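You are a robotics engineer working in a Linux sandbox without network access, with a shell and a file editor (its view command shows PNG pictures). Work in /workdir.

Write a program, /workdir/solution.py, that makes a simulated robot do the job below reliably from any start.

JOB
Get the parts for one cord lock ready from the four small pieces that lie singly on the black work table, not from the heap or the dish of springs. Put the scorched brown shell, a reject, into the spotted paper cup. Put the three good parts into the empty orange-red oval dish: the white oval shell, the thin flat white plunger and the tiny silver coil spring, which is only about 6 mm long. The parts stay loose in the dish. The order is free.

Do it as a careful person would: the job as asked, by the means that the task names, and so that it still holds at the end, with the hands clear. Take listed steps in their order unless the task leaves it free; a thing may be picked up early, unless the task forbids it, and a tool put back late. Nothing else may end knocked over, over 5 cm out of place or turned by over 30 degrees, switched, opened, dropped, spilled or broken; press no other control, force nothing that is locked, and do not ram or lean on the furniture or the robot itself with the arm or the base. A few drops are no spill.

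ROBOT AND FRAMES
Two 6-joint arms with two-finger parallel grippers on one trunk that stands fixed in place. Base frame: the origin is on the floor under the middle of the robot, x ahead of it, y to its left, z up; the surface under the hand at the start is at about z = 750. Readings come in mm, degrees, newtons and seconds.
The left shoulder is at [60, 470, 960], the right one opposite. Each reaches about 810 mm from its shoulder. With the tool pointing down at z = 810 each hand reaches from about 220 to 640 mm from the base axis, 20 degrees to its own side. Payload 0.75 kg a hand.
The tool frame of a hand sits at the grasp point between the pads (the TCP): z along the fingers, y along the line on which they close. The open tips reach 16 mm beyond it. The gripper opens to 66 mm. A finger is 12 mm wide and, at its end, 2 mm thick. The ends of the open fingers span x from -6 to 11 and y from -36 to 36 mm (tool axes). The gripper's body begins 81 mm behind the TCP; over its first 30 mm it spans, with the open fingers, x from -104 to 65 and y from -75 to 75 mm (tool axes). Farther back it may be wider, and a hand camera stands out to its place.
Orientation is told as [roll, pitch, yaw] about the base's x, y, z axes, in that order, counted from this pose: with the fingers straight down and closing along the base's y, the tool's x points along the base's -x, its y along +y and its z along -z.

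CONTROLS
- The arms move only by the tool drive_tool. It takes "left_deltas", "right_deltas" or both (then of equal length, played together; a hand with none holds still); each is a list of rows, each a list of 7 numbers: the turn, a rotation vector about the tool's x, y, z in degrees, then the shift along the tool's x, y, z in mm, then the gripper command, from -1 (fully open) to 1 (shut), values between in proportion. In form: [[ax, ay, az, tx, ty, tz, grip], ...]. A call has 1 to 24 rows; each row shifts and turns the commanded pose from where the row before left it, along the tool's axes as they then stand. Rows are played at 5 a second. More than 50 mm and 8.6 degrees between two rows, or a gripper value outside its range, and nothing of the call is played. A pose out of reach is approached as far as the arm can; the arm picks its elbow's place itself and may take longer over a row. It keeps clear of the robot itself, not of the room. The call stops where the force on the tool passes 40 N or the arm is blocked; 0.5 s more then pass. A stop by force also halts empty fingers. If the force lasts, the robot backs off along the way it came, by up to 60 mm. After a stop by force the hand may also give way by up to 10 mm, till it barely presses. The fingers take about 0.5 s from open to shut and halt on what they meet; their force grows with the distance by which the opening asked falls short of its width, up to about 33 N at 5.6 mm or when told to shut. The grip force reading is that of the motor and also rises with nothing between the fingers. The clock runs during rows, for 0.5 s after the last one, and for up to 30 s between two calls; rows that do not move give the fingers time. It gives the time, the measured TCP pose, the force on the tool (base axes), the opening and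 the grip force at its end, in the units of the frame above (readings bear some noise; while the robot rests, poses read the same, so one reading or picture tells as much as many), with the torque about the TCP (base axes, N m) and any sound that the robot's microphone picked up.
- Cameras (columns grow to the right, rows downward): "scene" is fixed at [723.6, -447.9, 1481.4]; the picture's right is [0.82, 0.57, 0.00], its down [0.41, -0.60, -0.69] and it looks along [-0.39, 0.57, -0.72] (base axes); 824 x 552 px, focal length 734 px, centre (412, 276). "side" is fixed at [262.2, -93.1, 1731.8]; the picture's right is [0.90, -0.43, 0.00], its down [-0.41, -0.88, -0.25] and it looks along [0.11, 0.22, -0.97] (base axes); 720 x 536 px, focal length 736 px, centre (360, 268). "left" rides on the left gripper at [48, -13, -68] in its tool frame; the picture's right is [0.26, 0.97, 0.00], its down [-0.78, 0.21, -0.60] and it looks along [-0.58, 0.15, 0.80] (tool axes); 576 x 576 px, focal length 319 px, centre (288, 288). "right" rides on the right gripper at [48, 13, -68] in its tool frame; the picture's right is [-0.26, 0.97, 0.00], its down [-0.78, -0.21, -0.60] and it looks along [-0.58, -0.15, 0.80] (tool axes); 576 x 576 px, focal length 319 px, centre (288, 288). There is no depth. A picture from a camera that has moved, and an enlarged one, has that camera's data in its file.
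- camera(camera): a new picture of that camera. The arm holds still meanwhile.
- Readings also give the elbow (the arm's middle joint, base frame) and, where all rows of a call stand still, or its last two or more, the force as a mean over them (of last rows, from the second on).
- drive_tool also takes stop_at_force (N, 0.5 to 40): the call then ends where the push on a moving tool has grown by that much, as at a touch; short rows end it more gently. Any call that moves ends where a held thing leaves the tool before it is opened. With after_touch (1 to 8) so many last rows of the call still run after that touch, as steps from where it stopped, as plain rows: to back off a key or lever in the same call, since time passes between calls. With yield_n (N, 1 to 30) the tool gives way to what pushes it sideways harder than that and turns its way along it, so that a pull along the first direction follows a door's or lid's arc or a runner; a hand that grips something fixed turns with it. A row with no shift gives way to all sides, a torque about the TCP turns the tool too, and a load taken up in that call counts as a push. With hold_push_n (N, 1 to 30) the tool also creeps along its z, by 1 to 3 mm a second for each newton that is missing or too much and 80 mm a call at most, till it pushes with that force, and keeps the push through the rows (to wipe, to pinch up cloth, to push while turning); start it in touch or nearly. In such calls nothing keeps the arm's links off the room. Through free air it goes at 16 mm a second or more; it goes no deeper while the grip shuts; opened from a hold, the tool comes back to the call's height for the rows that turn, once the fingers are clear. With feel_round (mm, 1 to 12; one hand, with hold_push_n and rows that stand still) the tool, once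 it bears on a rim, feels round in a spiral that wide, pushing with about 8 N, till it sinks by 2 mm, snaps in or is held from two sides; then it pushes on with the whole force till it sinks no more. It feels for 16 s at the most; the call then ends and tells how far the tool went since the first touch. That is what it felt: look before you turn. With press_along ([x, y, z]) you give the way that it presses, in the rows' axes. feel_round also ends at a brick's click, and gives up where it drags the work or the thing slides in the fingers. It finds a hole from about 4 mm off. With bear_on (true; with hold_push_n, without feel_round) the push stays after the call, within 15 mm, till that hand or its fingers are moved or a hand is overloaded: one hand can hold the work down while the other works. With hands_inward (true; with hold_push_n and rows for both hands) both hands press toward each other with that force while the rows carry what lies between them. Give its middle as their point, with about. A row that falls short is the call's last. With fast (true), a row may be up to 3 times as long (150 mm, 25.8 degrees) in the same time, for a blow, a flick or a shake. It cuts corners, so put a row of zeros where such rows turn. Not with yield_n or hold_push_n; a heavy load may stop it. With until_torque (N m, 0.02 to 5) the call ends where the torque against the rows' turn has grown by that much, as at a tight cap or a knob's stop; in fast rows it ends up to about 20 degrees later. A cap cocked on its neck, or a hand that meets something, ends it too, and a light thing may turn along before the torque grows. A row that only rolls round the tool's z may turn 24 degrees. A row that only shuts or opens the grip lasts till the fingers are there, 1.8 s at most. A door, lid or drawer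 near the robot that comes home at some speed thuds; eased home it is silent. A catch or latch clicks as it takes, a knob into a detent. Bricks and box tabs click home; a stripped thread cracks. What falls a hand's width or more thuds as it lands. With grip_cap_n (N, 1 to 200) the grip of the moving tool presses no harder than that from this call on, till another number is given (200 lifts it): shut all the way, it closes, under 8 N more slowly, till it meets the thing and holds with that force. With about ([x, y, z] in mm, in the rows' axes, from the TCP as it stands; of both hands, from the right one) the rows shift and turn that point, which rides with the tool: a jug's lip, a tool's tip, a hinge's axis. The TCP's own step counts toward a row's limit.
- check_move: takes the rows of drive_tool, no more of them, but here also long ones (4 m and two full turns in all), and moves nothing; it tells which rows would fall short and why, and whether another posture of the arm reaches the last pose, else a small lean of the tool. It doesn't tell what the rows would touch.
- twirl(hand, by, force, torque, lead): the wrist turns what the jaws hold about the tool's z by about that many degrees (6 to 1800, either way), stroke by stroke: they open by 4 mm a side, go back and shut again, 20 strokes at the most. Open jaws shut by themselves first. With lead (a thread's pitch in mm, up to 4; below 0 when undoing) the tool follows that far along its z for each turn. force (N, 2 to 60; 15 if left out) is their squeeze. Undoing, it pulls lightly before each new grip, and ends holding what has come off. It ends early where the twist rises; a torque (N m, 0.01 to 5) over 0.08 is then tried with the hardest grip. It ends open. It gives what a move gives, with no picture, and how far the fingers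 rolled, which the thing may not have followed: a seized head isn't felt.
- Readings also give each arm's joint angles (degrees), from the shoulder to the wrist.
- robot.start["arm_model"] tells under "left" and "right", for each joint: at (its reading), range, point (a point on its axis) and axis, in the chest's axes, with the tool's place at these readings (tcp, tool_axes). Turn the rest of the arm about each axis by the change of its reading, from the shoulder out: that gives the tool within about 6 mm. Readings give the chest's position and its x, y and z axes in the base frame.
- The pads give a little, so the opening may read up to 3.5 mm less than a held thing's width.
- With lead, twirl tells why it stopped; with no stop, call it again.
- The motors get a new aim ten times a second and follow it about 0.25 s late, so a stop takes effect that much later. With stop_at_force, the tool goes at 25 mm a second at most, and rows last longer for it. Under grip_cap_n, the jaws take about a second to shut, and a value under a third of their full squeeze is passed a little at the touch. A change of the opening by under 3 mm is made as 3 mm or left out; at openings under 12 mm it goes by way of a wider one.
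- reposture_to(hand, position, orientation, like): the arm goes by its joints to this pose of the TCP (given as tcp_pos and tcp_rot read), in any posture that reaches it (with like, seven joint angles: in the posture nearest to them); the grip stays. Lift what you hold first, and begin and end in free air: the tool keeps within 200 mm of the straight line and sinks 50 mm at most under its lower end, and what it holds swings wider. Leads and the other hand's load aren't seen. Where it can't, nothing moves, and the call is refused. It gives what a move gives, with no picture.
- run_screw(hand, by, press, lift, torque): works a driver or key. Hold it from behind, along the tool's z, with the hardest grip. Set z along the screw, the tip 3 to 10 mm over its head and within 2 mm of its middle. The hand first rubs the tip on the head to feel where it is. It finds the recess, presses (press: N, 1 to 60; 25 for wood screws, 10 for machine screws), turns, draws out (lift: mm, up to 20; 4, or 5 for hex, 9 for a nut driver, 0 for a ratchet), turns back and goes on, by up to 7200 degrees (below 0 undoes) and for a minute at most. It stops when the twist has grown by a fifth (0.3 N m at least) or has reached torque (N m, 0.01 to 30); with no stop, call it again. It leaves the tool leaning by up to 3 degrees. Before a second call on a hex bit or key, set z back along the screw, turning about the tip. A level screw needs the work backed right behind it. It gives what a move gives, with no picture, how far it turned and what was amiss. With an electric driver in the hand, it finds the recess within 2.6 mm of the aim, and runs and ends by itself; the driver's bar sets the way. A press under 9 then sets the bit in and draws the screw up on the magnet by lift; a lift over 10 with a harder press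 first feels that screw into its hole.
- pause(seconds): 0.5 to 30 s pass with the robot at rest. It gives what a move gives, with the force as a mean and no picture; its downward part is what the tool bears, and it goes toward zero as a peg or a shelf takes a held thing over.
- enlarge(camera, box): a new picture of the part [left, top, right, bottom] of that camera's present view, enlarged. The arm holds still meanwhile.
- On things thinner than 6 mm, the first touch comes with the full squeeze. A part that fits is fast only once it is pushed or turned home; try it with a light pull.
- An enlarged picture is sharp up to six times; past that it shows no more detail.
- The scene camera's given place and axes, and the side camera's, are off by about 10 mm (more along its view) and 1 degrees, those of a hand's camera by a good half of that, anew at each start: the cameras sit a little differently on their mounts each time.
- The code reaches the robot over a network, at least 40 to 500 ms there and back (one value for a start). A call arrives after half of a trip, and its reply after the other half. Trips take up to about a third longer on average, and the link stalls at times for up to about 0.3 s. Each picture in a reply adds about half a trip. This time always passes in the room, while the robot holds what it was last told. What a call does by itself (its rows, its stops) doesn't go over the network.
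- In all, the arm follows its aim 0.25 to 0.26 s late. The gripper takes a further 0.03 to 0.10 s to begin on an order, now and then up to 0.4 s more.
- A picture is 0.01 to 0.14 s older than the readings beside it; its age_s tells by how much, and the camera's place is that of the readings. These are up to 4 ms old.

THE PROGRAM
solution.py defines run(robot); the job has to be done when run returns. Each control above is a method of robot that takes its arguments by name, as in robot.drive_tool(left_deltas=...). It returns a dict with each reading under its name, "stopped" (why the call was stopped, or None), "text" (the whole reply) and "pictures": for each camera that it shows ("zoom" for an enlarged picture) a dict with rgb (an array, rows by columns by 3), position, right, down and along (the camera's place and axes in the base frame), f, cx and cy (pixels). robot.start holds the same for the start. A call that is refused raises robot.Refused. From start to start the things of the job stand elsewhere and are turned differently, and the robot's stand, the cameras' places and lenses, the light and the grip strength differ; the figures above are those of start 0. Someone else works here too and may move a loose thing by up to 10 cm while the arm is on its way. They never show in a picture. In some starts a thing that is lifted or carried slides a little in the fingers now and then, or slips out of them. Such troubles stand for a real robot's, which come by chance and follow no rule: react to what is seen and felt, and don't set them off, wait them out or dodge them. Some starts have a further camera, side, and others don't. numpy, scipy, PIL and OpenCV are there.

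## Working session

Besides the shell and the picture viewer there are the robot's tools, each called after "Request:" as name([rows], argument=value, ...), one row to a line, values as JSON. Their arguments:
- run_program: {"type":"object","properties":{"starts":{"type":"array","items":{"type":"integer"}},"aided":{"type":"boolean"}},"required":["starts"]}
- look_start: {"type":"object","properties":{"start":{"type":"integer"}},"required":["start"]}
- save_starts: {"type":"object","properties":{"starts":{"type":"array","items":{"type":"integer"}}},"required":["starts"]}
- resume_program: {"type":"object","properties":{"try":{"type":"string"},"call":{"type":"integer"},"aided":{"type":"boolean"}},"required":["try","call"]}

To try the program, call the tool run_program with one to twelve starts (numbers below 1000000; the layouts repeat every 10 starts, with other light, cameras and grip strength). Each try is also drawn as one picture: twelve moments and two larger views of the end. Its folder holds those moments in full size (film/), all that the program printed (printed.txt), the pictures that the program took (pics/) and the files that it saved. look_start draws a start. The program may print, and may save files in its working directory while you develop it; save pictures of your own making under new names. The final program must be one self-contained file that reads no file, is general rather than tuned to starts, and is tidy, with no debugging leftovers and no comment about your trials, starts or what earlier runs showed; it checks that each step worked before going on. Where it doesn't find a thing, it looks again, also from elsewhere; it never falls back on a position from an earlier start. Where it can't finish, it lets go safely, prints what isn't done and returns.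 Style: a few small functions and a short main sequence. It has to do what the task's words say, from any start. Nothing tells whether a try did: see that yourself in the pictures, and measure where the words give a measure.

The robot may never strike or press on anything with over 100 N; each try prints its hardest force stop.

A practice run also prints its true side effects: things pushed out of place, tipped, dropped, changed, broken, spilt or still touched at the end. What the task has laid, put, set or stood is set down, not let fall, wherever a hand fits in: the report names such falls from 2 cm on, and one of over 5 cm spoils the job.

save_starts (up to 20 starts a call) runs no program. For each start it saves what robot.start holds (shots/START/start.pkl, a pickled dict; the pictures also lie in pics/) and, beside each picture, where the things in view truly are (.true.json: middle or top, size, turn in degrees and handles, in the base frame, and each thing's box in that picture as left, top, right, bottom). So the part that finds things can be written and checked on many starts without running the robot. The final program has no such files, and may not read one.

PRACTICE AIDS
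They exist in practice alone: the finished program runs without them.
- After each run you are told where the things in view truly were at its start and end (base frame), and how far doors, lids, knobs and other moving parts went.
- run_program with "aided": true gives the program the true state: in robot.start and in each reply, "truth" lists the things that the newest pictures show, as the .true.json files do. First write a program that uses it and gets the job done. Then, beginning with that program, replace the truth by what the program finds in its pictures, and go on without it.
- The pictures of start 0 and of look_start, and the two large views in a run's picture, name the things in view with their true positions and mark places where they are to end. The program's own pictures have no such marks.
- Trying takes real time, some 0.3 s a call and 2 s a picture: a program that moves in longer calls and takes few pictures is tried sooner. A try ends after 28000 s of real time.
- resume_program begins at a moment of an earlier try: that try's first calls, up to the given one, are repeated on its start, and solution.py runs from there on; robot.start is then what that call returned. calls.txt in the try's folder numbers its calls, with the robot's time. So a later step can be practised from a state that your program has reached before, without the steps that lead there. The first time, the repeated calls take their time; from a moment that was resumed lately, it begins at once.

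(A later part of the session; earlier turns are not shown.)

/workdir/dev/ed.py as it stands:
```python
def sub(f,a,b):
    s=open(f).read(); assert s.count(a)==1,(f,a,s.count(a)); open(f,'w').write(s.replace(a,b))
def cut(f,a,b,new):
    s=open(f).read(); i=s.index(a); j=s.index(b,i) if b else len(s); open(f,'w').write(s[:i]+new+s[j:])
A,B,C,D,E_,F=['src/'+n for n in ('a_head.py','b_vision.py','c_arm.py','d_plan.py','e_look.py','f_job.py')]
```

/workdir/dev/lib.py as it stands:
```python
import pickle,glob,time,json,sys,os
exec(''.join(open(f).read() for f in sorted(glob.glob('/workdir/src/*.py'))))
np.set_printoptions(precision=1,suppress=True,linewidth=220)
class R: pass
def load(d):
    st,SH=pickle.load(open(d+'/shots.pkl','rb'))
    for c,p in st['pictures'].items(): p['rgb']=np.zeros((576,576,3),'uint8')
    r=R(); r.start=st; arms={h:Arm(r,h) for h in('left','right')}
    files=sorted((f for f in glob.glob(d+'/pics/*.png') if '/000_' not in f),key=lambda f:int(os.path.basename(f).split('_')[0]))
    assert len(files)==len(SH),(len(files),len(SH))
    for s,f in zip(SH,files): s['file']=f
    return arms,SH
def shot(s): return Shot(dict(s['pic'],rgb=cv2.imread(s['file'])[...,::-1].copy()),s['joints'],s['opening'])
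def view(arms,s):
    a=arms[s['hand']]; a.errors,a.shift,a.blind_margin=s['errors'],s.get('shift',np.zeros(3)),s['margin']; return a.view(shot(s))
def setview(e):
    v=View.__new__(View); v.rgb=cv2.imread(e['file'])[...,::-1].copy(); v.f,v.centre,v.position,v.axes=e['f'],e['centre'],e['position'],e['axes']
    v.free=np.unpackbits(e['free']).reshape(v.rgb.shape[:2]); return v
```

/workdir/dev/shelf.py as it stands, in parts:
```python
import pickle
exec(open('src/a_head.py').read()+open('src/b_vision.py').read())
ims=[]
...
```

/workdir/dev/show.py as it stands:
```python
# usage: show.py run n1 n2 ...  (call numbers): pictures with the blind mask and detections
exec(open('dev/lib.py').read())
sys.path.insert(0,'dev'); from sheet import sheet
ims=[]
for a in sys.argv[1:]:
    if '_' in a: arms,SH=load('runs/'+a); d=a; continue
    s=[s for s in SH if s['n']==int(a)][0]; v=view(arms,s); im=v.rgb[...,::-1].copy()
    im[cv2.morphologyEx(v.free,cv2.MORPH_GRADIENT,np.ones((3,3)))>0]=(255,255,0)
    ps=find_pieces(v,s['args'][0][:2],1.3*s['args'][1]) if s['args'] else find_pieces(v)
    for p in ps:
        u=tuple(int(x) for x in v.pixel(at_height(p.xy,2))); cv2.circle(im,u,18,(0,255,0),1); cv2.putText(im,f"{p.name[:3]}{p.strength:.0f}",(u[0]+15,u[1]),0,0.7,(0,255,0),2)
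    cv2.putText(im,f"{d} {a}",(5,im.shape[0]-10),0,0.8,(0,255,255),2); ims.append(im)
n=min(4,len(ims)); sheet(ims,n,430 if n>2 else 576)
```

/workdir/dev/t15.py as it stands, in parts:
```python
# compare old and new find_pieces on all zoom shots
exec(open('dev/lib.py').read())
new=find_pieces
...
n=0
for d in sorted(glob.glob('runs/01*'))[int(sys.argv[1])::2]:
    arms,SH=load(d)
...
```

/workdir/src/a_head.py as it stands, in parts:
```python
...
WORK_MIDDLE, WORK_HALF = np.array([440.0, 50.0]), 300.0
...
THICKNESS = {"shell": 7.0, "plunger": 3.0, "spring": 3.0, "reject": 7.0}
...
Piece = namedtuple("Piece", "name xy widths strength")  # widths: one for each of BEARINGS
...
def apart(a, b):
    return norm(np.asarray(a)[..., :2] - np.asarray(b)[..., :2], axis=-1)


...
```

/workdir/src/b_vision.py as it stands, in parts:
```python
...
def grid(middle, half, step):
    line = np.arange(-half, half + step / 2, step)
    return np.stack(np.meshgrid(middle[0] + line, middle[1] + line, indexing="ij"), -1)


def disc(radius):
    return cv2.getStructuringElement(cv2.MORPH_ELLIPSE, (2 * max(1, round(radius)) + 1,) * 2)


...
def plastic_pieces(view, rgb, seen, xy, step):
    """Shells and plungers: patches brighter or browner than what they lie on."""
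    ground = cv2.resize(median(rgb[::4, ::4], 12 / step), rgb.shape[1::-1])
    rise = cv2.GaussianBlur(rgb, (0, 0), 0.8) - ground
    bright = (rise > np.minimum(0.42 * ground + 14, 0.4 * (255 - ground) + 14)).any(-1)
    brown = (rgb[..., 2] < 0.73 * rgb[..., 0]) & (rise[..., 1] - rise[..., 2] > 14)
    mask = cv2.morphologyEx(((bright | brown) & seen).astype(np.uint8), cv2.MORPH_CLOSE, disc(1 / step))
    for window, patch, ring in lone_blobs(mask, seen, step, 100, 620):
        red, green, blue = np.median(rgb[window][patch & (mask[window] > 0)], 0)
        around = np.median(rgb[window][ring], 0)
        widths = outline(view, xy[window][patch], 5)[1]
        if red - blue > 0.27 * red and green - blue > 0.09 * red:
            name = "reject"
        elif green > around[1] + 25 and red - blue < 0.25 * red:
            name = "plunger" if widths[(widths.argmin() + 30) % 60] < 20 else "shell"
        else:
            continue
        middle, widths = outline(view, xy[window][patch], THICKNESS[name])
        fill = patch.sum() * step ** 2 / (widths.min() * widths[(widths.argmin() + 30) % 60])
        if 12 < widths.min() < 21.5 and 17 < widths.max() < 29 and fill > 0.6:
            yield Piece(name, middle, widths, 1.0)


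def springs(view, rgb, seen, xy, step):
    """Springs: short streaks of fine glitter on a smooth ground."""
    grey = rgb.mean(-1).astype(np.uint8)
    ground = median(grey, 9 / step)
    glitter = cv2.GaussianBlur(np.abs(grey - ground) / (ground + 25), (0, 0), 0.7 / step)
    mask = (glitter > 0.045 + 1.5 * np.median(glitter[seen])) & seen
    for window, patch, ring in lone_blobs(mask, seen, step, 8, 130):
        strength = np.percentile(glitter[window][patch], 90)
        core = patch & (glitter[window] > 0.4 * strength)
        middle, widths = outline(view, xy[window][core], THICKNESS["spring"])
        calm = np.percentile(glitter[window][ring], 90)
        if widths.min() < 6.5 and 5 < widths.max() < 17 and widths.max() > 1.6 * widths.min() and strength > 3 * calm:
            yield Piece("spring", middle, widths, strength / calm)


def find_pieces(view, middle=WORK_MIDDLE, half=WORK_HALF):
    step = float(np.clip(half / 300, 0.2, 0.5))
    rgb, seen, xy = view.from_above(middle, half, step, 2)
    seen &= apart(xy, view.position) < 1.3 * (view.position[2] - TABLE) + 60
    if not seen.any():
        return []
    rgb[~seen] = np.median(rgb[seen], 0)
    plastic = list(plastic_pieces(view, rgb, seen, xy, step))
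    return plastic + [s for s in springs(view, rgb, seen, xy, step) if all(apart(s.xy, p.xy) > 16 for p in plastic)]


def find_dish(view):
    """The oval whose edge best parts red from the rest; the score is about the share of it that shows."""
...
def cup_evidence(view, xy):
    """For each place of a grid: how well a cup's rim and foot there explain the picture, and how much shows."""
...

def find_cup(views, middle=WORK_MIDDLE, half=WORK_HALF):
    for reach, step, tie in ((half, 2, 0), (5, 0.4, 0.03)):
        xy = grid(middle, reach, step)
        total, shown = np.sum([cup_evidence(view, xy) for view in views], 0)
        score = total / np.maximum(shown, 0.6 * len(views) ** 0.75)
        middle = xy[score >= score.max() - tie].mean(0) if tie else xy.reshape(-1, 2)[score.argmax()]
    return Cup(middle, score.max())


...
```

```bash
cd /workdir && for r in 31 32 37; do echo == $r; grep -h "STAGED\|TROUBLE\|settle\|TRUTH dish\|TRUTH cup\|close_look\|reach_for\|search" runs/012_start$r/log.txt | cut -c1-170 | awk '/STAGED/{p=1} p' | head -60; done
```

```text
== 31
187 228s STAGED DROP [259.3 -14. ] 44
196 237s close_look right spring -> spring[248.7 -31.3] w3.0@75/10.7 s19.6 err[-0.3 -4.3] cpu0.1
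196 237s search spring -> None cpu0.4
200 243s close_look right spring -> spring[249.3 -30.7] w3.3@75/11.1 s20.8 err[ 0.3 -3.7] cpu0.0
204 248s close_look right spring -> spring[249.6 -29.4] w3.2@75/10.5 s17.1 err[ 0.6 -2.4] cpu0.1
216 260s reach_for spring -> plan right c1.0 tip[249.3 -30.7 750. ] aim[  0.   0. -12.] o18.9 cpu2.0
246 289s close_look right spring -> spring[336.9 -78.6] w4.2@78/11.9 s16.7 err[-0.1 -3.6] cpu0.0
246 289s settle spring -> True cpu5.0
254 306s close_look left reject -> reject[498.4  68.6] w17.3@0/23.1 s1.0 err[ -1.6 -11.4] cpu0.1
258 311s close_look left reject -> reject[499.9  67.8] w17.4@0/24.0 s1.0 err[ -0.1 -12.2] cpu0.0
268 322s reach_for reject -> plan left c3.6 tip[498.4  68.6 750. ] aim[  0. -12. -90.] o32.8 cpu3.3
282 338s STAGED DROP [320.3 -72.9] 44
292 355s close_look right reject -> reject[321.6 -69.1] w15.8@0/23.6 s1.0 err[-2.4 -3.1] cpu0.1
292 355s search reject -> None cpu0.5
297 367s close_look left reject -> reject[320.6 -75.9] w16.8@171/21.4 s1.0 err[-3.4 -9.9] cpu0.1
301 372s close_look left reject -> None cpu0.1
301 372s reach_for reject TROUBLE the reject is not where it was
311 389s close_look right reject -> reject[321.8 -69.3] w15.8@0/23.4 s1.0 err[-2.2 -3.3] cpu0.1
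311 389s search reject -> None cpu0.4
316 401s close_look left reject -> reject[320.6 -75.6] w16.7@0/21.3 s1.0 err[-3.4 -9.6] cpu0.1
320 406s close_look left reject -> reject[321.8 -78.4] w16.9@0/20.4 s1.0 err[ -2.2 -12.4] cpu0.0
332 418s reach_for reject -> plan left c6.6 tip[320.6 -75.6 754. ] aim[  0. -16. -90.] o32.2 cpu3.4
369 460s settle reject -> True cpu17.0
373 465s close_look left shell -> shell[357.5 -35.9] w17.4@81/22.5 s1.0 err[ 2.5 -3.9] cpu0.0
373 465s settle shell -> True cpu0.3
377 468s close_look left plunger -> plunger[ 343.6 -116.3] w16.1@0/22.8 s1.0 err[ 0.6 -4.3] cpu0.0
377 468s settle plunger -> True cpu0.3
381 471s close_look left spring -> None cpu0.0
385 475s close_look left spring -> None cpu0.0
390 484s close_look right spring -> spring[663.4   3.9] w1.8@90/11.1 s4.8 err[320.4 105.9] cpu0.0
390 484s search spring -> None cpu0.4
390 484s reach_for spring TROUBLE the place is out of reach
398 498s close_look left spring -> spring[ 689.3 -115.8] w2.1@0/16.3 s3.6 err[346.3 -13.8] cpu0.1
398 498s search spring -> None cpu0.4
403 510s close_look right spring -> None cpu0.0
403 510s reach_for spring TROUBLE the spring is not where it was
410 522s close_look right spring -> None cpu0.1
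413 527s close_look right spring -> None cpu0.1
417 536s close_look right spring -> None cpu0.0
420 542s close_look right spring -> None cpu0.1
421 542s close_look right spring -> spring[ 348.5 -118. ] w4.9@0/9.9 s14.9 err[  5.5 -16. ] cpu0.1
421 542s search spring -> None cpu1.6
425 546s close_look right spring -> None cpu0.0
429 550s close_look right spring -> None cpu0.1
430 550s close_look right spring -> None cpu0.0
431 550s close_look right spring -> None cpu0.1
434 556s close_look right spring -> None cpu0.1
438 564s close_look right spring -> spring[338.3   6.6] w2.2@117/13.3 s6.0 err[ -4.7 108.6] cpu0.1
438 564s search spring -> None cpu1.4
442 569s close_look right spring -> spring[365.8   4.8] w2.4@90/5.5 s7.0 err[ 22.8 106.8] cpu0.1
442 569s settle spring -> True cpu6.5
447 581s settle reject -> True cpu0.5
== 32
73 97s STAGED DROP [267.  -45.2] 44
83 111s close_look right shell -> shell[306.3 -47. ] w17.2@87/22.7 s1.0 err[ 5.3 -4. ] cpu0.1
83 111s search shell -> None cpu0.4
87 114s close_look right shell -> shell[303.5 -46.3] w17.0@90/24.1 s1.0 err[ 2.5 -3.3] cpu0.1
87 114s settle shell -> True cpu2.8
94 121s close_look right plunger -> plunger[242.7 -12.9] w15.6@90/20.5 s1.0 err[ 2.7 -2.9] cpu0.0
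99 126s close_look right plunger -> plunger[241.8 -11.5] w15.5@90/20.3 s1.0 err[ 1.8 -1.5] cpu0.0
111 136s reach_for plunger -> plan right c19.3 tip[242.7 -12.9 750. ] aim[ 0.  0. -6.] o31.1 cpu1.9
123 149s STAGED DROP [238.3  77.7] 30
133 163s close_look left plunger -> plunger[237.5  76. ] w16.0@87/20.7 s1.0 err[ 0.5 -5. ] cpu0.0
133 163s search plunger -> None cpu0.4
138 173s close_look right plunger -> plunger[238.8  78.1] w16.3@87/20.6 s1.0 err[ 1.8 -2.9] cpu0.0
142 178s close_look right plunger -> plunger[238.5  78.5] w16.3@84/20.5 s1.0 err[ 1.5 -2.5] cpu0.0
182 212s reach_for plunger TROUBLE the fingertips did not come to rest
192 227s close_look left plunger -> plunger[237.6  75.9] w16.0@87/20.5 s1.0 err[ 0.6 -5.1] cpu0.0
192 227s search plunger -> None cpu0.4
197 237s close_look right plunger -> plunger[238.9  78.1] w16.3@87/20.7 s1.0 err[ 1.9 -2.9] cpu0.0
202 242s close_look right plunger -> plunger[238.4  79. ] w16.4@87/20.7 s1.0 err[ 1.4 -2. ] cpu0.0
242 276s reach_for plunger TROUBLE the fingertips did not come to rest
252 291s close_look left plunger -> plunger[237.6  76. ] w16.0@87/20.6 s1.0 err[ 0.6 -5. ] cpu0.0
252 291s search plunger -> None cpu0.4
257 302s close_look right plunger -> plunger[238.6  78. ] w16.4@87/20.7 s1.0 err[ 1.6 -3. ] cpu0.0
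264 308s close_look right plunger -> plunger[238.6  80.1] w16.5@84/20.7 s1.0 err[ 1.6 -0.9] cpu0.0
304 342s reach_for plunger TROUBLE the fingertips did not come to rest
314 357s close_look left plunger -> plunger[237.5  76. ] w16.0@87/20.6 s1.0 err[ 0.5 -5. ] cpu0.1
314 357s search plunger -> None cpu0.4
319 367s close_look right plunger -> plunger[238.8  77.7] w16.4@84/20.7 s1.0 err[ 1.8 -3.3] cpu0.1
323 372s close_look right plunger -> plunger[238.4  79. ] w16.3@84/20.5 s1.0 err[ 1.4 -2. ] cpu0.1
355 399s reach_for plunger -> plan right c2.9 tip[238.8  77.7 750. ] aim[ 0.4  4.  84. ] o31.9 cpu2.1
386 429s close_look right plunger -> plunger[330.9 -93.4] w16.1@81/21.0 s1.0 err[ 2.9 -4.4] cpu0.1
386 429s settle plunger -> True cpu13.0
394 441s close_look left spring -> spring[238.9  95.1] w3.5@90/11.1 s18.9 err[ 0.9 -4.9] cpu0.0
398 445s close_look left spring -> spring[238.6  94.8] w3.3@90/11.1 s18.4 err[ 0.6 -5.2] cpu0.1
409 454s reach_for spring -> plan left c1.0 tip[238.9  95.1 750. ] aim[-4.  0.  0.] o19.0 cpu2.1
439 481s close_look left spring -> spring[329.  -45.2] w4.5@87/11.9 s14.7 err[ 4.  -3.2] cpu0.0
439 481s settle spring -> True cpu2.8
446 493s close_look left reject -> reject[496.4 127.4] w17.0@0/23.9 s1.0 err[-3.6 -2.6] cpu0.0
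451 502s close_look left reject -> reject[499.8 126.7] w17.0@0/24.2 s1.0 err[-0.2 -3.3] cpu0.1
465 514s reach_for reject -> plan left c19.4 tip[496.4 127.4 750. ] aim[ -5.4   5.9 -48. ] o37.0 cpu3.4
501 550s settle reject -> True cpu7.9
505 554s close_look left shell -> shell[303.6 -47.5] w17.0@90/23.7 s1.0 err[ 2.6 -4.5] cpu0.0
505 554s settle shell -> True cpu0.3
509 557s close_look left plunger -> plunger[331.8 -93.9] w16.0@81/20.8 s1.0 err[ 3.8 -4.9] cpu0.0
509 557s settle plunger -> True cpu0.3
513 559s close_look left spring -> spring[328.3 -44.6] w5.4@81/13.7 s11.9 err[ 3.3 -2.6] cpu0.0
513 559s settle spring -> True cpu0.3
516 563s settle reject -> True cpu0.6
== 37
131 144s STAGED DROP [358.  -64.3] 40
140 152s close_look right plunger -> None cpu0.0
148 168s close_look right plunger -> plunger[359.1 -88.7] w15.9@45/20.4 s1.0 err[ 2.1 -1.7] cpu0.0
148 168s search plunger -> None cpu1.4
152 172s close_look right plunger -> plunger[363.1 -86.4] w16.4@45/21.1 s1.0 err[6.1 0.6] cpu0.0
156 176s close_look right plunger -> plunger[363.6 -84. ] w16.3@45/21.4 s1.0 err[6.6 3. ] cpu0.0
164 182s reach_for plunger -> plan right c103.3 tip[363.1 -86.4 750. ] aim[20.  0.  0.] o36.6 cpu1.7
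171 188s TRUTH dish [425. -68. 789.] -> [437. -65. 763.]
171 188s take right plunger TROUBLE the plunger is not in the fingers
179 195s close_look right plunger -> plunger[359.1 -87.7] w15.8@45/20.7 s1.0 err[ 2.1 -0.7] cpu0.0
179 195s search plunger -> None cpu0.4
183 199s close_look right plunger -> plunger[361.7 -85.9] w16.2@135/21.1 s1.0 err[4.7 1.1] cpu0.0
187 203s close_look right plunger -> plunger[363.5 -84. ] w16.0@135/21.1 s1.0 err[6.5 3. ] cpu0.0
200 213s reach_for plunger -> plan right c30.7 tip[361.7 -85.9 750. ] aim[19.6  4.2 12. ] o36.7 cpu1.7
206 218s take right plunger TROUBLE the plunger is not in the fingers
214 225s close_look right plunger -> None cpu0.0
217 229s close_look right plunger -> None cpu0.0
221 237s close_look right plunger -> None cpu0.0
224 242s close_look right plunger -> plunger[368.5 -91.8] w15.5@12/20.6 s1.0 err[ 2.5 -1.8] cpu0.1
224 242s search plunger -> None cpu1.4
228 246s close_look right plunger -> plunger[371.2 -88.9] w16.2@15/20.9 s1.0 err[5.2 1.1] cpu0.0
233 251s close_look right plunger -> plunger[373.4 -87.1] w16.7@12/21.4 s1.0 err[7.4 2.9] cpu0.1
245 261s TRUTH dish [428. -66. 792.] -> [444. -62. 764.]
245 261s reach_for plunger -> plan right c77.0 tip[371.2 -88.9 750. ] aim[22.8  7.4 18. ] o31.8 cpu1.9
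282 291s close_look right plunger -> plunger[ 448.1 -109.9] w15.8@18/21.2 s1.0 err[3.1 0.1] cpu0.0
282 291s settle plunger -> True cpu11.6
289 297s close_look right spring -> spring[291.9   0.4] w3.4@90/11.1 s26.3 err[3.9 0.4] cpu0.0
293 302s close_look right spring -> spring[292.2   2.4] w3.2@90/11.2 s26.3 err[4.2 2.4] cpu0.0
305 311s reach_for spring -> plan right c0.6 tip[291.9   0.4 750. ] aim[0. 0. 0.] o18.9 cpu2.0
318 323s STAGED DROP [432.1 -28.2] 44
324 328s close_look right spring -> spring[429.7 -36. ] w4.8@0/12.2 s27.0 err[ 1.7 -0. ] cpu0.0
324 328s settle spring -> True cpu2.6
330 347s TRUTH cup [591. 124. 788.] -> [509. 123. 788.]
334 349s close_look left reject -> reject[556.1  26. ] w17.0@0/23.0 s1.0 err[ 6.1 -4. ] cpu0.1
338 354s close_look left reject -> reject[562.1  28.2] w17.4@0/24.8 s1.0 err[12.1 -1.8] cpu0.0
354 367s reach_for reject -> plan left c32.4 tip[556.1  26.  750. ] aim[32.  0.  0.] o37.0 cpu3.0
390 402s settle reject -> True cpu7.7
394 406s close_look left shell -> None cpu0.0
398 408s close_look left shell -> None cpu0.0
403 416s close_look right shell -> shell[406.1 -43.8] w16.4@30/24.6 s1.0 err[2.1 1.2] cpu0.1
403 416s search shell -> None cpu0.4
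407 419s close_look right shell -> shell[406.7 -43.1] w16.7@30/24.6 s1.0 err[2.7 1.9] cpu0.0
407 419s settle shell -> True cpu1.2
411 421s close_look right plunger -> plunger[ 448.1 -110.1] w16.0@18/21.1 s1.0 err[ 3.1 -0.1] cpu0.0
411 421s settle plunger -> True cpu0.3
415 424s close_look right spring -> spring[430.2 -35.7] w5.0@6/12.1 s22.0 err[2.2 0.3] cpu0.0
415 424s settle spring -> True cpu0.3
419 431s settle reject -> True cpu0.5
```

```bash
cd /workdir && awk '$1>=143 && $1<=170' runs/012_start32/log.txt | cut -c1-170; awk '$1>=335 && $1<=356' runs/012_start32/log.txt | cut -c1-170; python3 dev/show.py 012_start31 301 381 385 390 421 438 442 012_start37 394
```

```text
143 179s     step r to [238.5  78.5 784.7] [ 0.4  4.  84. ] err [-1.7 -3.1 -4.9] [-0.2 -0.9 -0.1] h29.4 f [ -6.3 -20.5   3.1] w31.7
144 180s     step r to [238.5  78.5 770.8] [ 0.4  4.  84. ] err [0.4 2.4 2.6] [ 0.3  0.6 -0.1] h22.8 f [-1.  -5.5  4.3] w31.7
145 181s     step r to [238.5  78.5 765.7] [ 0.4  4.  84. ] err [-0.1  2.1  2.5] [0.1 0.5 0.3] h17.8 f [-0.3 -0.5  5.5] w31.7
146 182s     step r to [238.5  78.5 762.3] [ 0.4  4.  84. ] err [ 0.1 -0.3 -1.2] [-0.2 -0.2  0.2] h10.7 f [-2.2 -6.   4.7] w31.7
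147 182s     step r to [238.5  78.5 757.6] [ 0.4  4.  84. ] err [ 0.1 -1.2 -1.9] [-0.2 -0.5 -0.1] h5.2 f [ -4.5 -10.1   3.9] w31.7
148 183s     step r to [238.5  78.5 753.1] [ 0.4  4.  84. ] err [ 0.2 -0.5 -0.2] [-0.2 -0.3 -0.1] h2.5 f [ -4.8 -13.4   4.8] w31.7
149 184s     step r to [238.5  78.5 750.4] [ 0.4  4.  84. ] err [ 2.5  1.7 -0.2] [ 0.4  0.6 -0.1] h-0.4 f [3.5 8.1 3.7] w31.7
150 185s     step r to [238.5  78.5 747.7] [ 0.4  4.  84. ] err [1.6 1.2 2.3] [ 0.2  0.5 -0.2] h-0.5 f [-1.  -4.9  5. ] w31.7
151 186s     step r to [238.5  78.5 747.5] [ 0.4  4.  84. ] err [1.3 0.6 2.3] [ 0.2  0.3 -0.1] h-0.7 f [ -4.7 -15.1   5.6] w31.7
152 186s     step r to [238.5  78.5 747.3] [ 0.4  4.  84. ] err [1.3 0.6 2.5] [ 0.2  0.3 -0.1] h-0.7 f [ -2.6 -14.8   4.4] w31.7
153 187s     step r to [238.5  78.5 747.3] [ 0.4  4.  84. ] err [1.3 0.6 2.5] [ 0.2  0.3 -0.1] h-0.7 f [ -4.1 -13.8   4.8] w31.7
154 188s     step r to [238.5  78.5 747.3] [ 0.4  4.  84. ] err [1.3 0.6 2.5] [ 0.3  0.3 -0.1] h-0.7 f [ -2.1 -12.5   4.3] w31.7
155 189s     step r to [238.5  78.5 747.3] [ 0.4  4.  84. ] err [1.3 0.5 2.5] [ 0.3  0.2 -0.1] h-0.7 f [ -3.2 -12.    5.8] w31.7
156 190s     step r to [238.5  78.5 747.3] [ 0.4  4.  84. ] err [1.3 0.5 2.5] [ 0.3  0.2 -0.1] h-0.7 f [ -2.  -10.5   4.6] w31.7
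157 190s     step r to [238.5  78.5 747.3] [ 0.4  4.  84. ] err [1.3 0.5 2.5] [ 0.3  0.2 -0.1] h-0.7 f [ -2.2 -10.1   5.2] w31.7
158 191s     step r to [238.5  78.5 747.3] [ 0.4  4.  84. ] err [1.3 0.5 2.5] [ 0.3  0.2 -0.1] h-0.7 f [-2.7 -8.9  5.6] w31.7
159 192s     step r to [238.5  78.5 747.3] [ 0.4  4.  84. ] err [1.3 0.6 2.5] [ 0.3  0.2 -0.1] h-0.7 f [-2.2 -9.1  5.7] w31.7
160 193s     step r to [238.5  78.5 747.3] [ 0.4  4.  84. ] err [1.3 0.6 2.5] [ 0.3  0.2 -0.1] h-0.7 f [-1.9 -8.7  6.2] w31.7
161 194s     step r to [238.5  78.5 747.3] [ 0.4  4.  84. ] err [1.3 0.6 2.5] [ 0.3  0.2 -0.1] h-0.7 f [-1.7 -8.9  4.9] w31.7
162 195s     step r to [238.5  78.5 747.3] [ 0.4  4.  84. ] err [1.3 0.6 2.5] [ 0.3  0.2 -0.1] h-0.7 f [-1.8 -8.1  5.9] w31.7
163 196s     step r to [238.5  78.5 747.3] [ 0.4  4.  84. ] err [1.3 0.6 2.5] [ 0.3  0.2 -0.1] h-0.7 f [-1.1 -7.3  6.4] w31.7
164 196s     step r to [238.5  78.5 747.3] [ 0.4  4.  84. ] err [1.3 0.6 2.5] [ 0.3  0.2 -0.1] h-0.7 f [-0.5 -6.7  5.7] w31.7
165 197s     step r to [238.5  78.5 747.3] [ 0.4  4.  84. ] err [1.3 0.6 2.5] [ 0.3  0.2 -0.1] h-0.7 f [-1.6 -6.7  5.5] w31.7
166 198s     step r to [238.5  78.5 747.3] [ 0.4  4.  84. ] err [1.3 0.6 2.4] [ 0.3  0.2 -0.1] h-0.8 f [-0.6 -6.1  5.6] w31.7
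167 199s     step r to [238.5  78.5 747.2] [ 0.4  4.  84. ] err [1.3 0.6 2.5] [ 0.3  0.2 -0.1] h-0.8 f [-0.8 -6.4  5.5] w31.7
168 200s     step r to [238.5  78.5 747.2] [ 0.4  4.  84. ] err [1.3 0.6 2.5] [ 0.3  0.2 -0.1] h-0.8 f [-1.8 -5.8  6.8] w31.7
169 201s     step r to [238.5  78.5 747.2] [ 0.4  4.  84. ] err [1.3 0.7 2.5] [ 0.3  0.2 -0.1] h-0.8 f [-1.1 -4.8  5.8] w31.7
170 201s     step r to [238.5  78.5 747.2] [ 0.4  4.  84. ] err [1.3 0.7 2.5] [ 0.3  0.2 -0.1] h-0.8 f [-1.2 -4.8  5.3] w31.7
335 382s     step r to [238.4  79.  747.2] [ 0.4  4.  84. ] err [1.4 0.5 2.5] [ 0.1  0.  -0.1] h-0.7 f [ -6.9 -22.5   8.1] w31.7
336 383s     step r to [238.4  79.  747.2] [ 0.4  4.  84. ] err [1.5 0.6 2.5] [ 0.1  0.  -0.1] h-0.7 f [ -6.2 -21.5   7.1] w31.7
337 384s     step r to [238.4  79.  747.2] [ 0.4  4.  84. ] err [1.5 0.7 2.5] [ 0.1  0.  -0.1] h-0.7 f [ -5.2 -19.7   7.1] w31.7
338 384s     step r to [238.4  79.  747.2] [ 0.4  4.  84. ] err [1.5 0.8 2.9] [ 0.1  0.  -0.1] h-0.3 f [ -5.6 -20.    8.7] w31.7
339 385s     step r to [238.4  79.  747.6] [ 0.4  4.  84. ] err [1.5 0.9 2.5] [ 0.1  0.  -0.1] h-0.3 f [ -5.1 -18.9   7.8] w31.7
340 386s     step r to [238.4  79.  747.6] [ 0.4  4.  84. ] err [1.5 1.  2.5] [ 0.1  0.  -0.1] h-0.3 f [ -6.8 -17.3   7.7] w31.7
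341 387s     step r to [238.4  79.  747.6] [ 0.4  4.  84. ] err [1.5 1.2 2.5] [ 0.1  0.1 -0.1] h-0.3 f [ -4.5 -17.    8.2] w31.7
342 388s     step r to [238.4  79.  747.6] [ 0.4  4.  84. ] err [1.6 1.1 2.5] [ 0.1  0.1 -0.1] h-0.4 f [ -4.8 -16.3   7.7] w31.7
343 389s     step r to [238.4  79.  747.6] [ 0.4  4.  84. ] err [1.7 1.2 2.5] [ 0.1  0.1 -0.1] h-0.3 f [ -4.5 -15.6   7.7] w31.7
344 390s     step r to [238.4  79.  747.6] [ 0.4  4.  84. ] err [1.6 1.3 2.5] [ 0.1  0.1 -0.1] h-0.3 f [ -4.3 -14.4   7. ] w31.7
345 390s     step r to [238.4  79.  747.6] [ 0.4  4.  84. ] err [1.6 1.3 2.5] [ 0.1  0.1 -0.1] h-0.3 f [ -4.6 -13.6   7.6] w31.7
346 391s     step r to [238.4  79.  747.6] [ 0.4  4.  84. ] err [1.6 1.4 2.4] [ 0.1  0.1 -0.1] h-0.4 f [ -3.2 -14.2   7.8] w31.7
347 392s     step r to [238.4  79.  747.5] [ 0.4  4.  84. ] err [1.6 1.4 2.5] [ 0.1  0.1 -0.1] h-0.4 f [ -3.8 -13.1   7.6] w31.7
348 393s     step r to [238.4  79.  747.5] [ 0.4  4.  84. ] err [1.6 1.4 2.5] [ 0.1  0.1 -0.1] h-0.4 f [ -3.6 -12.2   6.9] w31.7
349 394s     step r to [238.4  79.  747.5] [ 0.4  4.  84. ] err [1.7 1.4 2.5] [ 0.1  0.1 -0.1] h-0.4 f [ -3.7 -13.    6.7] w31.7
350 394s     step r to [238.4  79.  747.5] [ 0.4  4.  84. ] err [1.7 1.4 2.5] [ 0.1  0.1 -0.1] h-0.4 f [ -4.2 -13.    8. ] w31.7
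351 395s     step r to [238.4  79.  747.5] [ 0.4  4.  84. ] err [1.7 1.4 2.5] [ 0.1  0.1 -0.1] h-0.4 f [ -3.9 -12.    8.9] w31.7
352 396s     step r to [238.4  79.  747.5] [ 0.4  4.  84. ] err [1.7 1.4 2.5] [ 0.1  0.1 -0.1] h-0.4 f [ -2.8 -11.9   9.3] w31.7
355 399s     lift [-0.   1.2  0.9] 3 push0.3
355 399s reach_for plunger -> plan right c2.9 tip[238.8  77.7 750. ] aim[ 0.4  4.  84. ] o31.9 cpu2.1
356 400s     open r 0.0 -> 15.8 23.7 h0.2
```

View /workdir/pics/v.png

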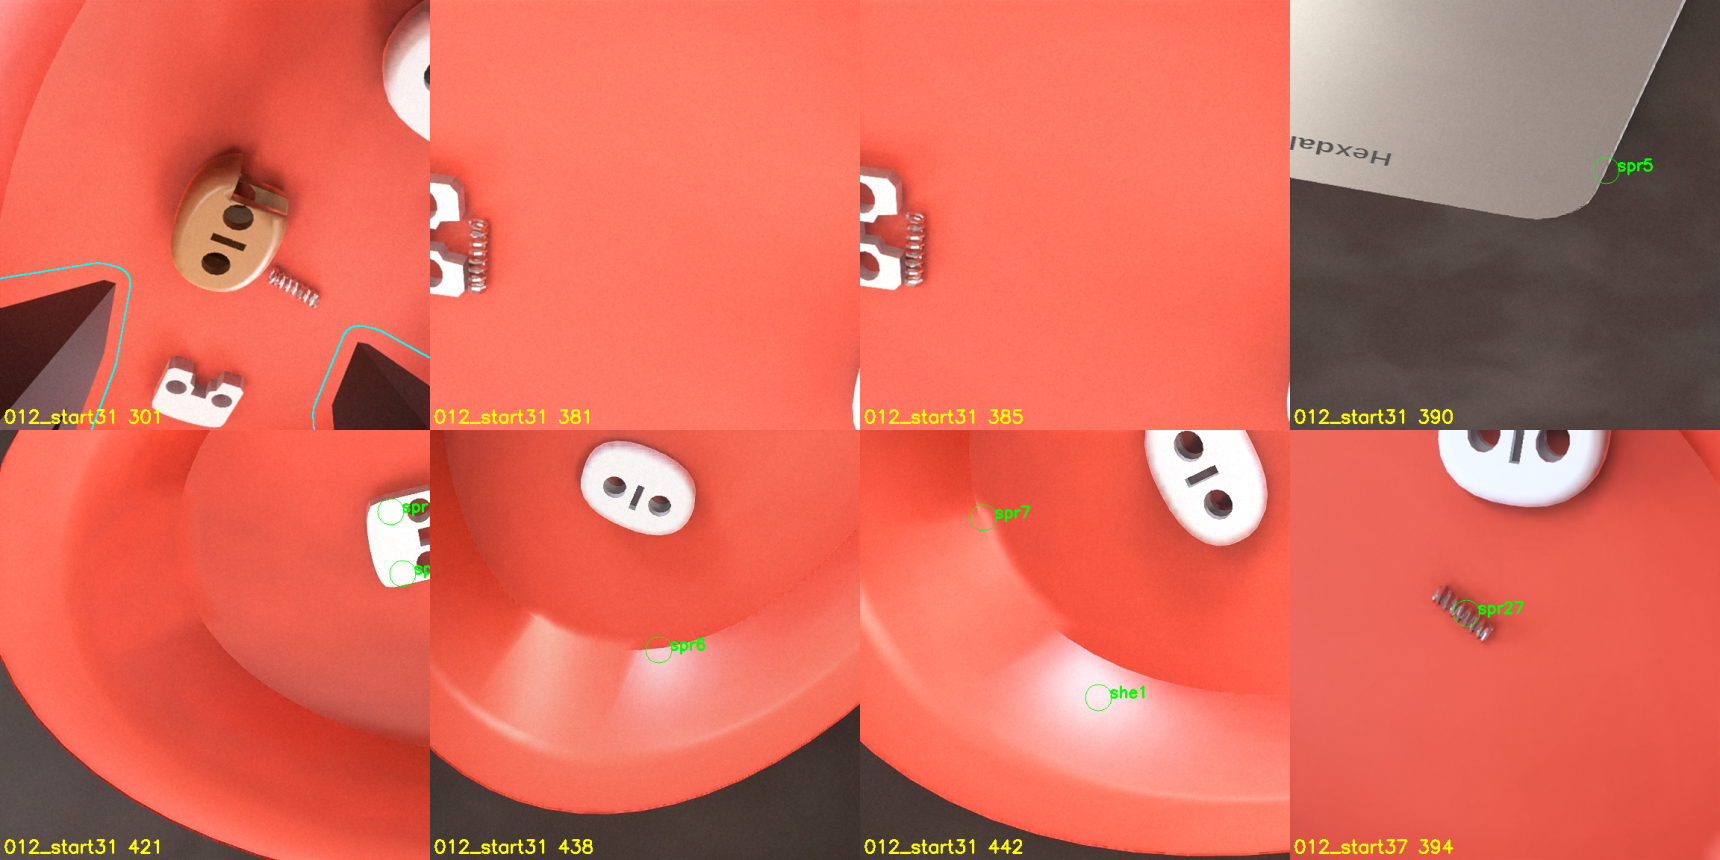

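```bash
cd /workdir && cat > dev/t16.py <<'EOF'
exec(open('dev/lib.py').read())
src=open('src/b_vision.py').read()
src=src.replace("yield Piece(name, middle, widths, 1.0)","yield Piece(name, middle, widths, np.percentile(rgb[window][..., 1][ndimage.distance_transform_edt(patch) * step > 2.5], 4) / green)").replace('+ 60\n','+ 100\n')
exec(src)
rows=[]
for d in sorted(glob.glob('runs/009*')+glob.glob('runs/01*'))[int(sys.argv[1])::2]:
    arms,SH=load(d); fin={s['hand']:s for s in SH}
    for s in SH[:90]:
        zoom=bool(s['args'])
        if zoom and s['args'][1]!=32: continue
        if not zoom and (s['opening']<60 and s['margin']<2 and s['opening']<18): continue
        s=dict(s,errors=fin[s['hand']]['errors'],shift=fin[s['hand']]['shift'],margin=1.2)
        v=view(arms,s)
        for p in (find_pieces(v,s['args'][0][:2],42) if zoom else find_pieces(v)):
            near=min(((apart(p.xy,t),k) for k,t in s['truth'].items() if k in THICKNESS),default=(99,''))
            rows.append((d[5:],s['n'],zoom,p.name,near[0],near[1],p.strength,p.widths.min(),p.widths.max(),p.xy))
pickle.dump(rows,open(f'dev/r{sys.argv[1]}.pkl','wb'))
EOF
time (python3 dev/t16.py 0 & python3 dev/t16.py 1; wait); cat > dev/t17.py <<'EOF'
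import pickle,numpy as np
np.set_printoptions(precision=2,suppress=True,linewidth=200)
R=pickle.load(open('dev/r0.pkl','rb'))+pickle.load(open('dev/r1.pkl','rb'))
for zoom in (True,False):
  for name in ('shell','plunger','reject','spring'):
    T=[r for r in R if r[2]==zoom and r[3]==name and r[4]<20 and r[5]==name]; Fa=[r for r in R if r[2]==zoom and r[3]==name and not(r[4]<20 and r[5]==name)]
    print('zoom' if zoom else 'wide',name,len(T),len(Fa))
    for L,t in ((T,'T'),(Fa,'F')):
        if L: print('  ',t,*[np.percentile([r[k] for r in L],[0,2,10,50,90,98,100]) for k in (6,7,8)])
    if zoom or name!='spring':
        for r in Fa[:14]: print('      ',r[0],r[1],round(r[4]),r[5],np.array(r[6:9]),r[9].round())
EOF
python3 dev/t17.py
```

```text
zoom shell 129 0
   T [0.14 0.15 0.17 0.21 0.29 0.34 0.35] [16.36 16.67 16.96 17.25 17.51 17.63 17.8 ] [22.51 22.67 23.22 24.09 24.38 24.46 24.57]
zoom plunger 133 1
   T [0.14 0.15 0.16 0.23 0.29 0.33 0.35] [15.15 15.3  15.61 15.9  16.18 16.42 16.72] [20.3  20.35 20.54 20.79 21.   21.39 22.8 ]
   F [0.24 0.24 0.24 0.24 0.24 0.24 0.24] [15.88 15.88 15.88 15.88 15.88 15.88 15.88] [20.81 20.81 20.81 20.81 20.81 20.81 20.81]
       009_start5 261 49 spring [ 0.24 15.88 20.81] [370.  -3.]
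zoom reject 90 4
   T [0.04 0.05 0.06 0.15 0.27 0.28 0.38] [15.76 16.17 16.64 16.96 17.37 17.5  17.62] [20.4  21.34 22.61 23.82 24.81 25.64 25.8 ]
   F [0.1  0.1  0.11 0.14 0.16 0.16 0.16] [16.69 16.71 16.77 17.   17.07 17.08 17.08] [22.95 22.95 22.97 23.06 23.23 23.29 23.3 ]
       010_start18 213 21 reject [ 0.1  17.06 22.95] [504.  60.]
       010_start18 218 22 reject [ 0.16 16.94 23.3 ] [505.  58.]
       009_start8 203 20 reject [ 0.12 17.08 23.09] [506.  61.]
       009_start8 208 21 reject [ 0.15 16.69 23.04] [507.  60.]
zoom spring 134 6
   T [ 9.37 13.16 16.14 21.12 27.55 33.41 34.98] [2.63 2.72 3.23 3.74 4.44 4.91 5.39] [10.51 10.84 10.99 11.33 12.1  12.59 13.73]
   F [ 3.23  3.25  3.31  4.11  9.68 13.48 14.42] [-1.15 -0.91  0.02  1.49  2.84  3.42  3.56] [ 5.66  5.75  6.13  7.05 16.29 16.3  16.3 ]
       012_start31 297 9 plunger [4.94 1.19 6.61] [ 325. -111.]
       012_start31 316 8 plunger [4.63 1.6  6.63] [ 325. -111.]
       012_start31 390 312 shell [3.39 1.37 5.66] [665.   4.]
       012_start31 398 345 shell [ 3.59  2.13 16.27] [ 689. -116.]
       012_start37 233 32 plunger [ 3.23  3.56 16.3 ] [398. -84.]
       012_start37 233 47 plunger [14.42 -1.15  7.47] [413. -88.]
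wide shell 426 123
   T [0.12 0.18 0.25 0.39 0.59 0.81 0.9 ] [12.17 13.93 16.68 17.46 18.81 20.29 21.32] [19.85 22.5  23.24 24.28 25.44 26.06 26.59]
   F [0.24 0.39 0.76 0.96 0.99 1.   1.  ] [12.   12.16 12.39 13.88 17.06 19.25 19.88] [19.55 19.78 21.37 24.78 27.78 28.68 28.98]
       009_start1 6 289 reject [ 0.89 13.21 21.71] [ 546. -206.]
       009_start1 14 96 plunger [ 0.99 18.81 27.63] [310.   6.]
       009_start1 31 302 reject [ 0.93 12.1  26.33] [ 546. -218.]
       009_start1 31 329 reject [ 1.   14.89 26.36] [ 643. -217.]
       009_start1 147 236 plunger [ 0.93 13.31 22.36] [ 553. -204.]
       009_start1 190 53 shell [ 0.97 19.54 26.52] [326.  14.]
       009_start1 190 125 spring [ 0.99 14.98 24.78] [490. -61.]
       009_start1 207 23 shell [ 0.81 13.4  24.37] [330. -58.]
       009_start1 226 22 shell [ 0.82 12.58 24.45] [330. -57.]
       009_start1 264 23 shell [ 0.74 12.   23.97] [330. -58.]
       009_start1 302 22 shell [ 0.78 12.29 24.19] [331. -57.]
       009_start1 321 22 shell [ 0.8  12.39 24.39] [331. -58.]
       009_start4 8 290 reject [ 0.98 12.6  22.64] [ 593. -156.]
       009_start4 26 290 reject [ 0.99 12.94 23.88] [ 593. -157.]
wide plunger 350 47
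   T [0.13 0.16 0.2  0.27 0.37 0.48 0.66] [14.42 14.96 15.38 16.16 16.77 17.08 17.71] [19.86 20.19 20.55 21.06 21.73 22.54 23.24]
   F [0.18 0.23 0.29 0.87 0.99 1.   1.  ] [12.01 12.04 12.31 14.94 16.22 16.37 16.46] [17.06 17.34 18.44 20.3  21.13 21.34 21.71]
       009_start1 35 113 spring [ 0.27 16.27 21.28] [238. -63.]
       009_start1 194 227 spring [ 0.93 15.27 21.03] [ 553. -204.]
       009_start1 207 74 spring [ 0.83 15.32 20.86] [ 325. -136.]
       009_start1 226 74 spring [ 0.82 14.98 20.73] [ 325. -136.]
       009_start1 245 74 spring [ 0.88 14.36 19.29] [ 325. -137.]
       009_start1 264 74 spring [ 0.81 14.94 20.77] [ 325. -137.]
       009_start1 283 74 spring [ 0.81 14.94 19.81] [ 325. -136.]
       009_start1 302 74 spring [ 0.86 15.   19.38] [ 324. -136.]
       009_start1 321 74 spring [ 0.85 14.91 20.7 ] [ 325. -137.]
       009_start4 41 111 spring [ 0.24 15.69 20.62] [287. -11.]
       009_start4 53 111 spring [ 0.18 16.46 21.31] [288. -11.]
       009_start7 4 280 reject [ 0.99 13.73 17.06] [ 618. -242.]
       009_start7 10 276 reject [ 0.99 12.35 17.76] [ 600. -242.]
       010_start10 8 274 reject [ 0.92 14.12 18.19] [ 584. -242.]
wide reject 419 10
   T [0.04 0.09 0.18 0.42 0.6  0.67 0.73] [14.62 15.1  15.71 16.72 17.8  18.56 19.78] [20.58 22.14 22.83 23.88 24.61 24.9  25.19]
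   F [0.14 0.16 0.22 0.6  0.95 0.97 0.98] [12.43 12.54 12.99 17.18 18.14 18.25 18.27] [19.98 20.08 20.49 23.52 24.7  25.42 25.59]
       009_start7 14 135 shell [ 0.94 13.05 20.54] [279. 220.]
       010_start10 14 132 shell [ 0.98 13.64 19.98] [280. 216.]
       010_start13 16 21 reject [ 0.53 18.13 24.19] [516.  66.]
       010_start18 212 21 reject [ 0.14 16.95 22.77] [504.  59.]
       011_start14 14 172 shell [ 0.86 12.43 22.55] [199. 238.]
       011_start23 16 21 reject [ 0.63 18.27 24.41] [515.  65.]
       012_start36 16 22 reject [ 0.58 17.61 24.23] [513.  63.]
       009_start3 16 22 reject [ 0.57 17.7  24.6 ] [517.  66.]
       009_start8 225 21 reject [ 0.23 17.41 22.85] [506.  60.]
       012_start37 145 247 spring [ 0.63 13.79 25.59] [173. 218.]
wide spring 273 3189
   T [ 3.39  4.33  8.42 20.95 32.04 42.02 46.9 ] [0.87 2.06 2.57 3.36 4.68 5.51 6.28] [ 5.45  7.26  9.51 11.12 11.7  12.28 12.82]
   F [ 3.    3.03  3.15  4.28 11.   25.3  90.15] [-1.15  0.41  1.17  2.73  4.62  5.88  6.49] [ 5.    5.11  5.61  9.59 14.65 16.58 17.  ]
real	2m54.386s
user	5m8.075s
sys	0m27.636s
```

```bash
cd /workdir && cat > /tmp/e.py <<'EOF'
exec(open('dev/ed.py').read())
sub(B,'''        if 12 < widths.min() < 21.5 and 17 < widths.max() < 29 and fill > 0.6:
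''','''        holes = np.percentile(rgb[window][cv2.erode(patch.astype(np.uint8), disc(2.5 / step)) > 0][:, 1], 4)
        if 12 < widths.min() < 21.5 and 17 < widths.max() < 29 and fill > 0.6 and holes < 0.72 * green:
''')
sub(B,'if widths.min() < 6.5 and 5 < widths.max() < 17 and widths.max() > 1.6 * widths.min() and strength > 3 * calm:',
      'if 2 < widths.min() < 6.5 and max(6, 1.6 * widths.min()) < widths.max() < 15 and strength > 6 * calm:')
sub(B,'TABLE) + 60','TABLE) + 100')
sub(B,'def find_cup(views, middle=WORK_MIDDLE, half=WORK_HALF):','def find_cup(views, middle=WORK_MIDDLE, half=WORK_HALF, share=0.6):\n    """The best place for the cup; the score is 1 at the most, and less where under that share of it shows."""')
sub(B,'np.maximum(shown, 0.6 *','np.maximum(shown, share *')
EOF
python3 /tmp/e.py; cat > dev/t18.py <<'EOF'
exec(open('dev/lib.py').read())
import re
for d in sorted(glob.glob('runs/009*')+glob.glob('runs/01*'))[int(sys.argv[1])::2]:
    arms,SH=load(d); L=open(d+'/log.txt').read(); by={s['n']:s for s in SH}; out=[]
    for m in list(re.finditer(r'^(\d+) \S+ spot \w+ dish.*\n.*find_cup',L,re.M))[:6]:
        s=by[int(m[1])]; v=view(arms,s); T=s['truth']
        xy=grid(T['cup'],120,2); t,sh=cup_evidence(v,xy); sc=t/np.maximum(sh,0.33); i=sc.argmax(); dist=apart(xy.reshape(-1,2)[i],T['cup'])
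        di=find_dish(v)
        out.append(f"{m[1]}: c{sc.max():.2f}@{dist:.0f}{'!' if dist>25 and sc.max()>0.75 else ''} d{di.score:.2f}@{apart(di.xy,T['dish']):.0f}{'!' if apart(di.xy,T['dish'])>25 and di.score>0.25 else ''}")
    print(d[5:],' | '.join(out))
EOF
python3 dev/t18.py 0 > /tmp/a & python3 dev/t18.py 1 >/tmp/b; wait; cat /tmp/a /tmp/b | sort
```

```text
009_start1 
009_start3 
009_start4 
009_start5 
009_start7 
009_start8 
010_start10 
010_start11 45: c0.89@10 d0.22@387 | 101: c0.13@130 d0.59@3 | 154: c0.84@4 d0.32@3 | 210: c0.19@110 d0.33@261!
010_start13 44: c0.72@8 d0.33@399! | 96: c0.00@170 d0.38@6 | 148: c0.66@110 d0.30@21 | 209: c0.79@125! d0.25@13
010_start16 45: c0.75@20 d0.26@405! | 100: c0.28@159 d0.46@12 | 152: c0.52@155 d0.25@33 | 207: c0.93@16 d0.32@13
010_start18 44: c0.79@19 d0.28@12 | 99: c0.00@170 d0.49@11 | 152: c0.64@119 d0.36@34! | 212: c0.51@23 d0.32@260!
010_start19 45: c0.85@16 d0.23@90 | 97: c0.20@110 d0.42@10 | 148: c0.58@120 d0.31@10 | 205: c0.76@7 d0.29@16 | 253: c0.70@132 d0.21@184
011_start10 45: c0.75@7 d0.24@81 | 120: c0.75@7 d0.25@77! | 196: c0.73@7 d0.23@81 | 270: c0.76@6 d0.24@81 | 346: c0.73@4 d0.24@85 | 420: c0.73@4 d0.24@85
011_start12 45: c0.46@146 d0.24@475 | 100: c0.56@168 d0.38@3 | 158: c0.67@3 d0.31@80! | 219: c0.89@2 d0.19@296
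011_start14 45: c0.81@7 d0.22@104 | 98: c0.00@170 d0.37@11 | 151: c0.75@8 d0.24@20 | 201: c0.82@149! d0.27@9
011_start15 44: c0.84@3 d0.26@94! | 97: c0.00@170 d0.42@2 | 150: c0.48@104 d0.31@4 | 203: c0.98@2 d0.31@4
011_start17 45: c0.83@6 d0.28@96! | 100: c0.00@170 d0.39@5 | 153: c0.65@69 d0.29@9 | 209: c0.88@6 d0.34@210!
011_start20 45: c0.79@4 d0.31@87! | 100: c0.03@168 d0.41@18 | 155: c0.58@73 d0.26@25! | 209: c0.83@6 d0.30@25
011_start21 45: c0.92@9 d0.27@454! | 101: c0.08@160 d0.48@7 | 155: c0.16@161 d0.30@17 | 213: c0.18@113 d0.32@245!
011_start22 44: c0.45@120 d0.23@481 | 98: c0.59@164 d0.38@1 | 156: c0.86@2 d0.28@87! | 209: c0.87@3 d0.21@285
011_start23 44: c0.74@6 d0.26@408! | 94: c0.10@110 d0.38@6 | 148: c0.61@132 d0.25@191! | 207: c0.80@125! d0.27@13
011_start24 44: c0.83@8 d0.26@4 | 96: c0.00@170 d0.33@8 | 150: c0.44@33 d0.36@8 | 204: c0.78@147! d0.34@6
011_start26 44: c0.83@20 d0.24@103 | 97: c0.29@156 d0.56@13 | 151: c0.70@150 d0.26@47! | 215: c0.76@17 d0.28@14
011_start29 45: c0.48@72 d0.26@100! | 98: c0.18@101 d0.44@10 | 152: c0.65@9 d0.35@9 | 210: c0.94@8 d0.38@12 | 319: c0.86@13 d0.39@13 | 399: c0.87@13 d0.41@13
012_start10 45: c0.75@4 d0.24@79 | 100: c0.00@170 d0.48@8 | 154: c0.27@152 d0.24@14 | 209: c1.00@10 d0.35@201! | 252: c1.00@6 d0.23@243 | 269: c0.96@6 d0.21@377
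012_start29 45: c0.47@72 d0.25@99! | 100: c0.18@112 d0.43@9 | 154: c0.84@8 d0.26@10 | 212: c0.84@7 d0.27@25
012_start31 45: c0.84@10 d0.27@479! | 99: c0.08@134 d0.52@9 | 152: c0.20@137 d0.45@4 | 199: c0.14@95 d0.56@4 | 253: c0.18@108 d0.28@288! | 296: c0.00@170 d0.64@6
012_start32 45: c0.67@151 d0.26@474! | 93: c0.45@168 d0.34@2 | 137: c0.47@132 d0.33@2 | 196: c0.47@135 d0.33@5 | 256: c0.45@134 d0.33@5 | 318: c0.47@132 d0.33@5
012_start36 45: c0.79@18 d0.22@98 | 97: c0.24@157 d0.46@15 | 152: c0.65@123 d0.20@55 | 204: c0.83@15 d0.34@13 | 244: c0.84@16 d0.24@328
012_start37 45: c0.76@7 d0.25@108! | 101: c0.00@170 d0.43@6 | 151: c0.20@137 d0.70@5 | 182: c0.54@123 d0.58@2 | 227: c0.74@143 d0.71@4 | 288: c0.39@146 d0.25@44!
```

```bash
cd /workdir && python3 - <<'EOF'
exec(open('dev/lib.py').read())
arms,SH=load('runs/012_start10'); last=None
for s in SH:
    c=s['truth']['cup']
    if last is None or (c!=last).any(): print(s['n'],c,end='; ')
    last=c
EOF
ls runs/012_start10/film; cat runs/012_start10/film/*.txt 2>/dev/null | head
```

```text
4 [600. 116. 788.]; 209 [510. 136. 788.]; 257 [512. 133. 789.]; 262 [511. 134. 788.]; 275 [514. 130. 790.]; 280 [512. 131. 788.]; 296 [514. 129. 788.]; 301 [514. 128. 788.]; 338 [514. 127. 788.]; 363 [515. 125. 788.]; 368 [515. 124. 788.]; 00_0s.png
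01_30s.png
02_62s.png
03_85s.png
04_108s.png
05_138s.png
06_182s.png
07_227s.png
08_285s.png
09_353s.png
10_442s.png
11_537s.png
```

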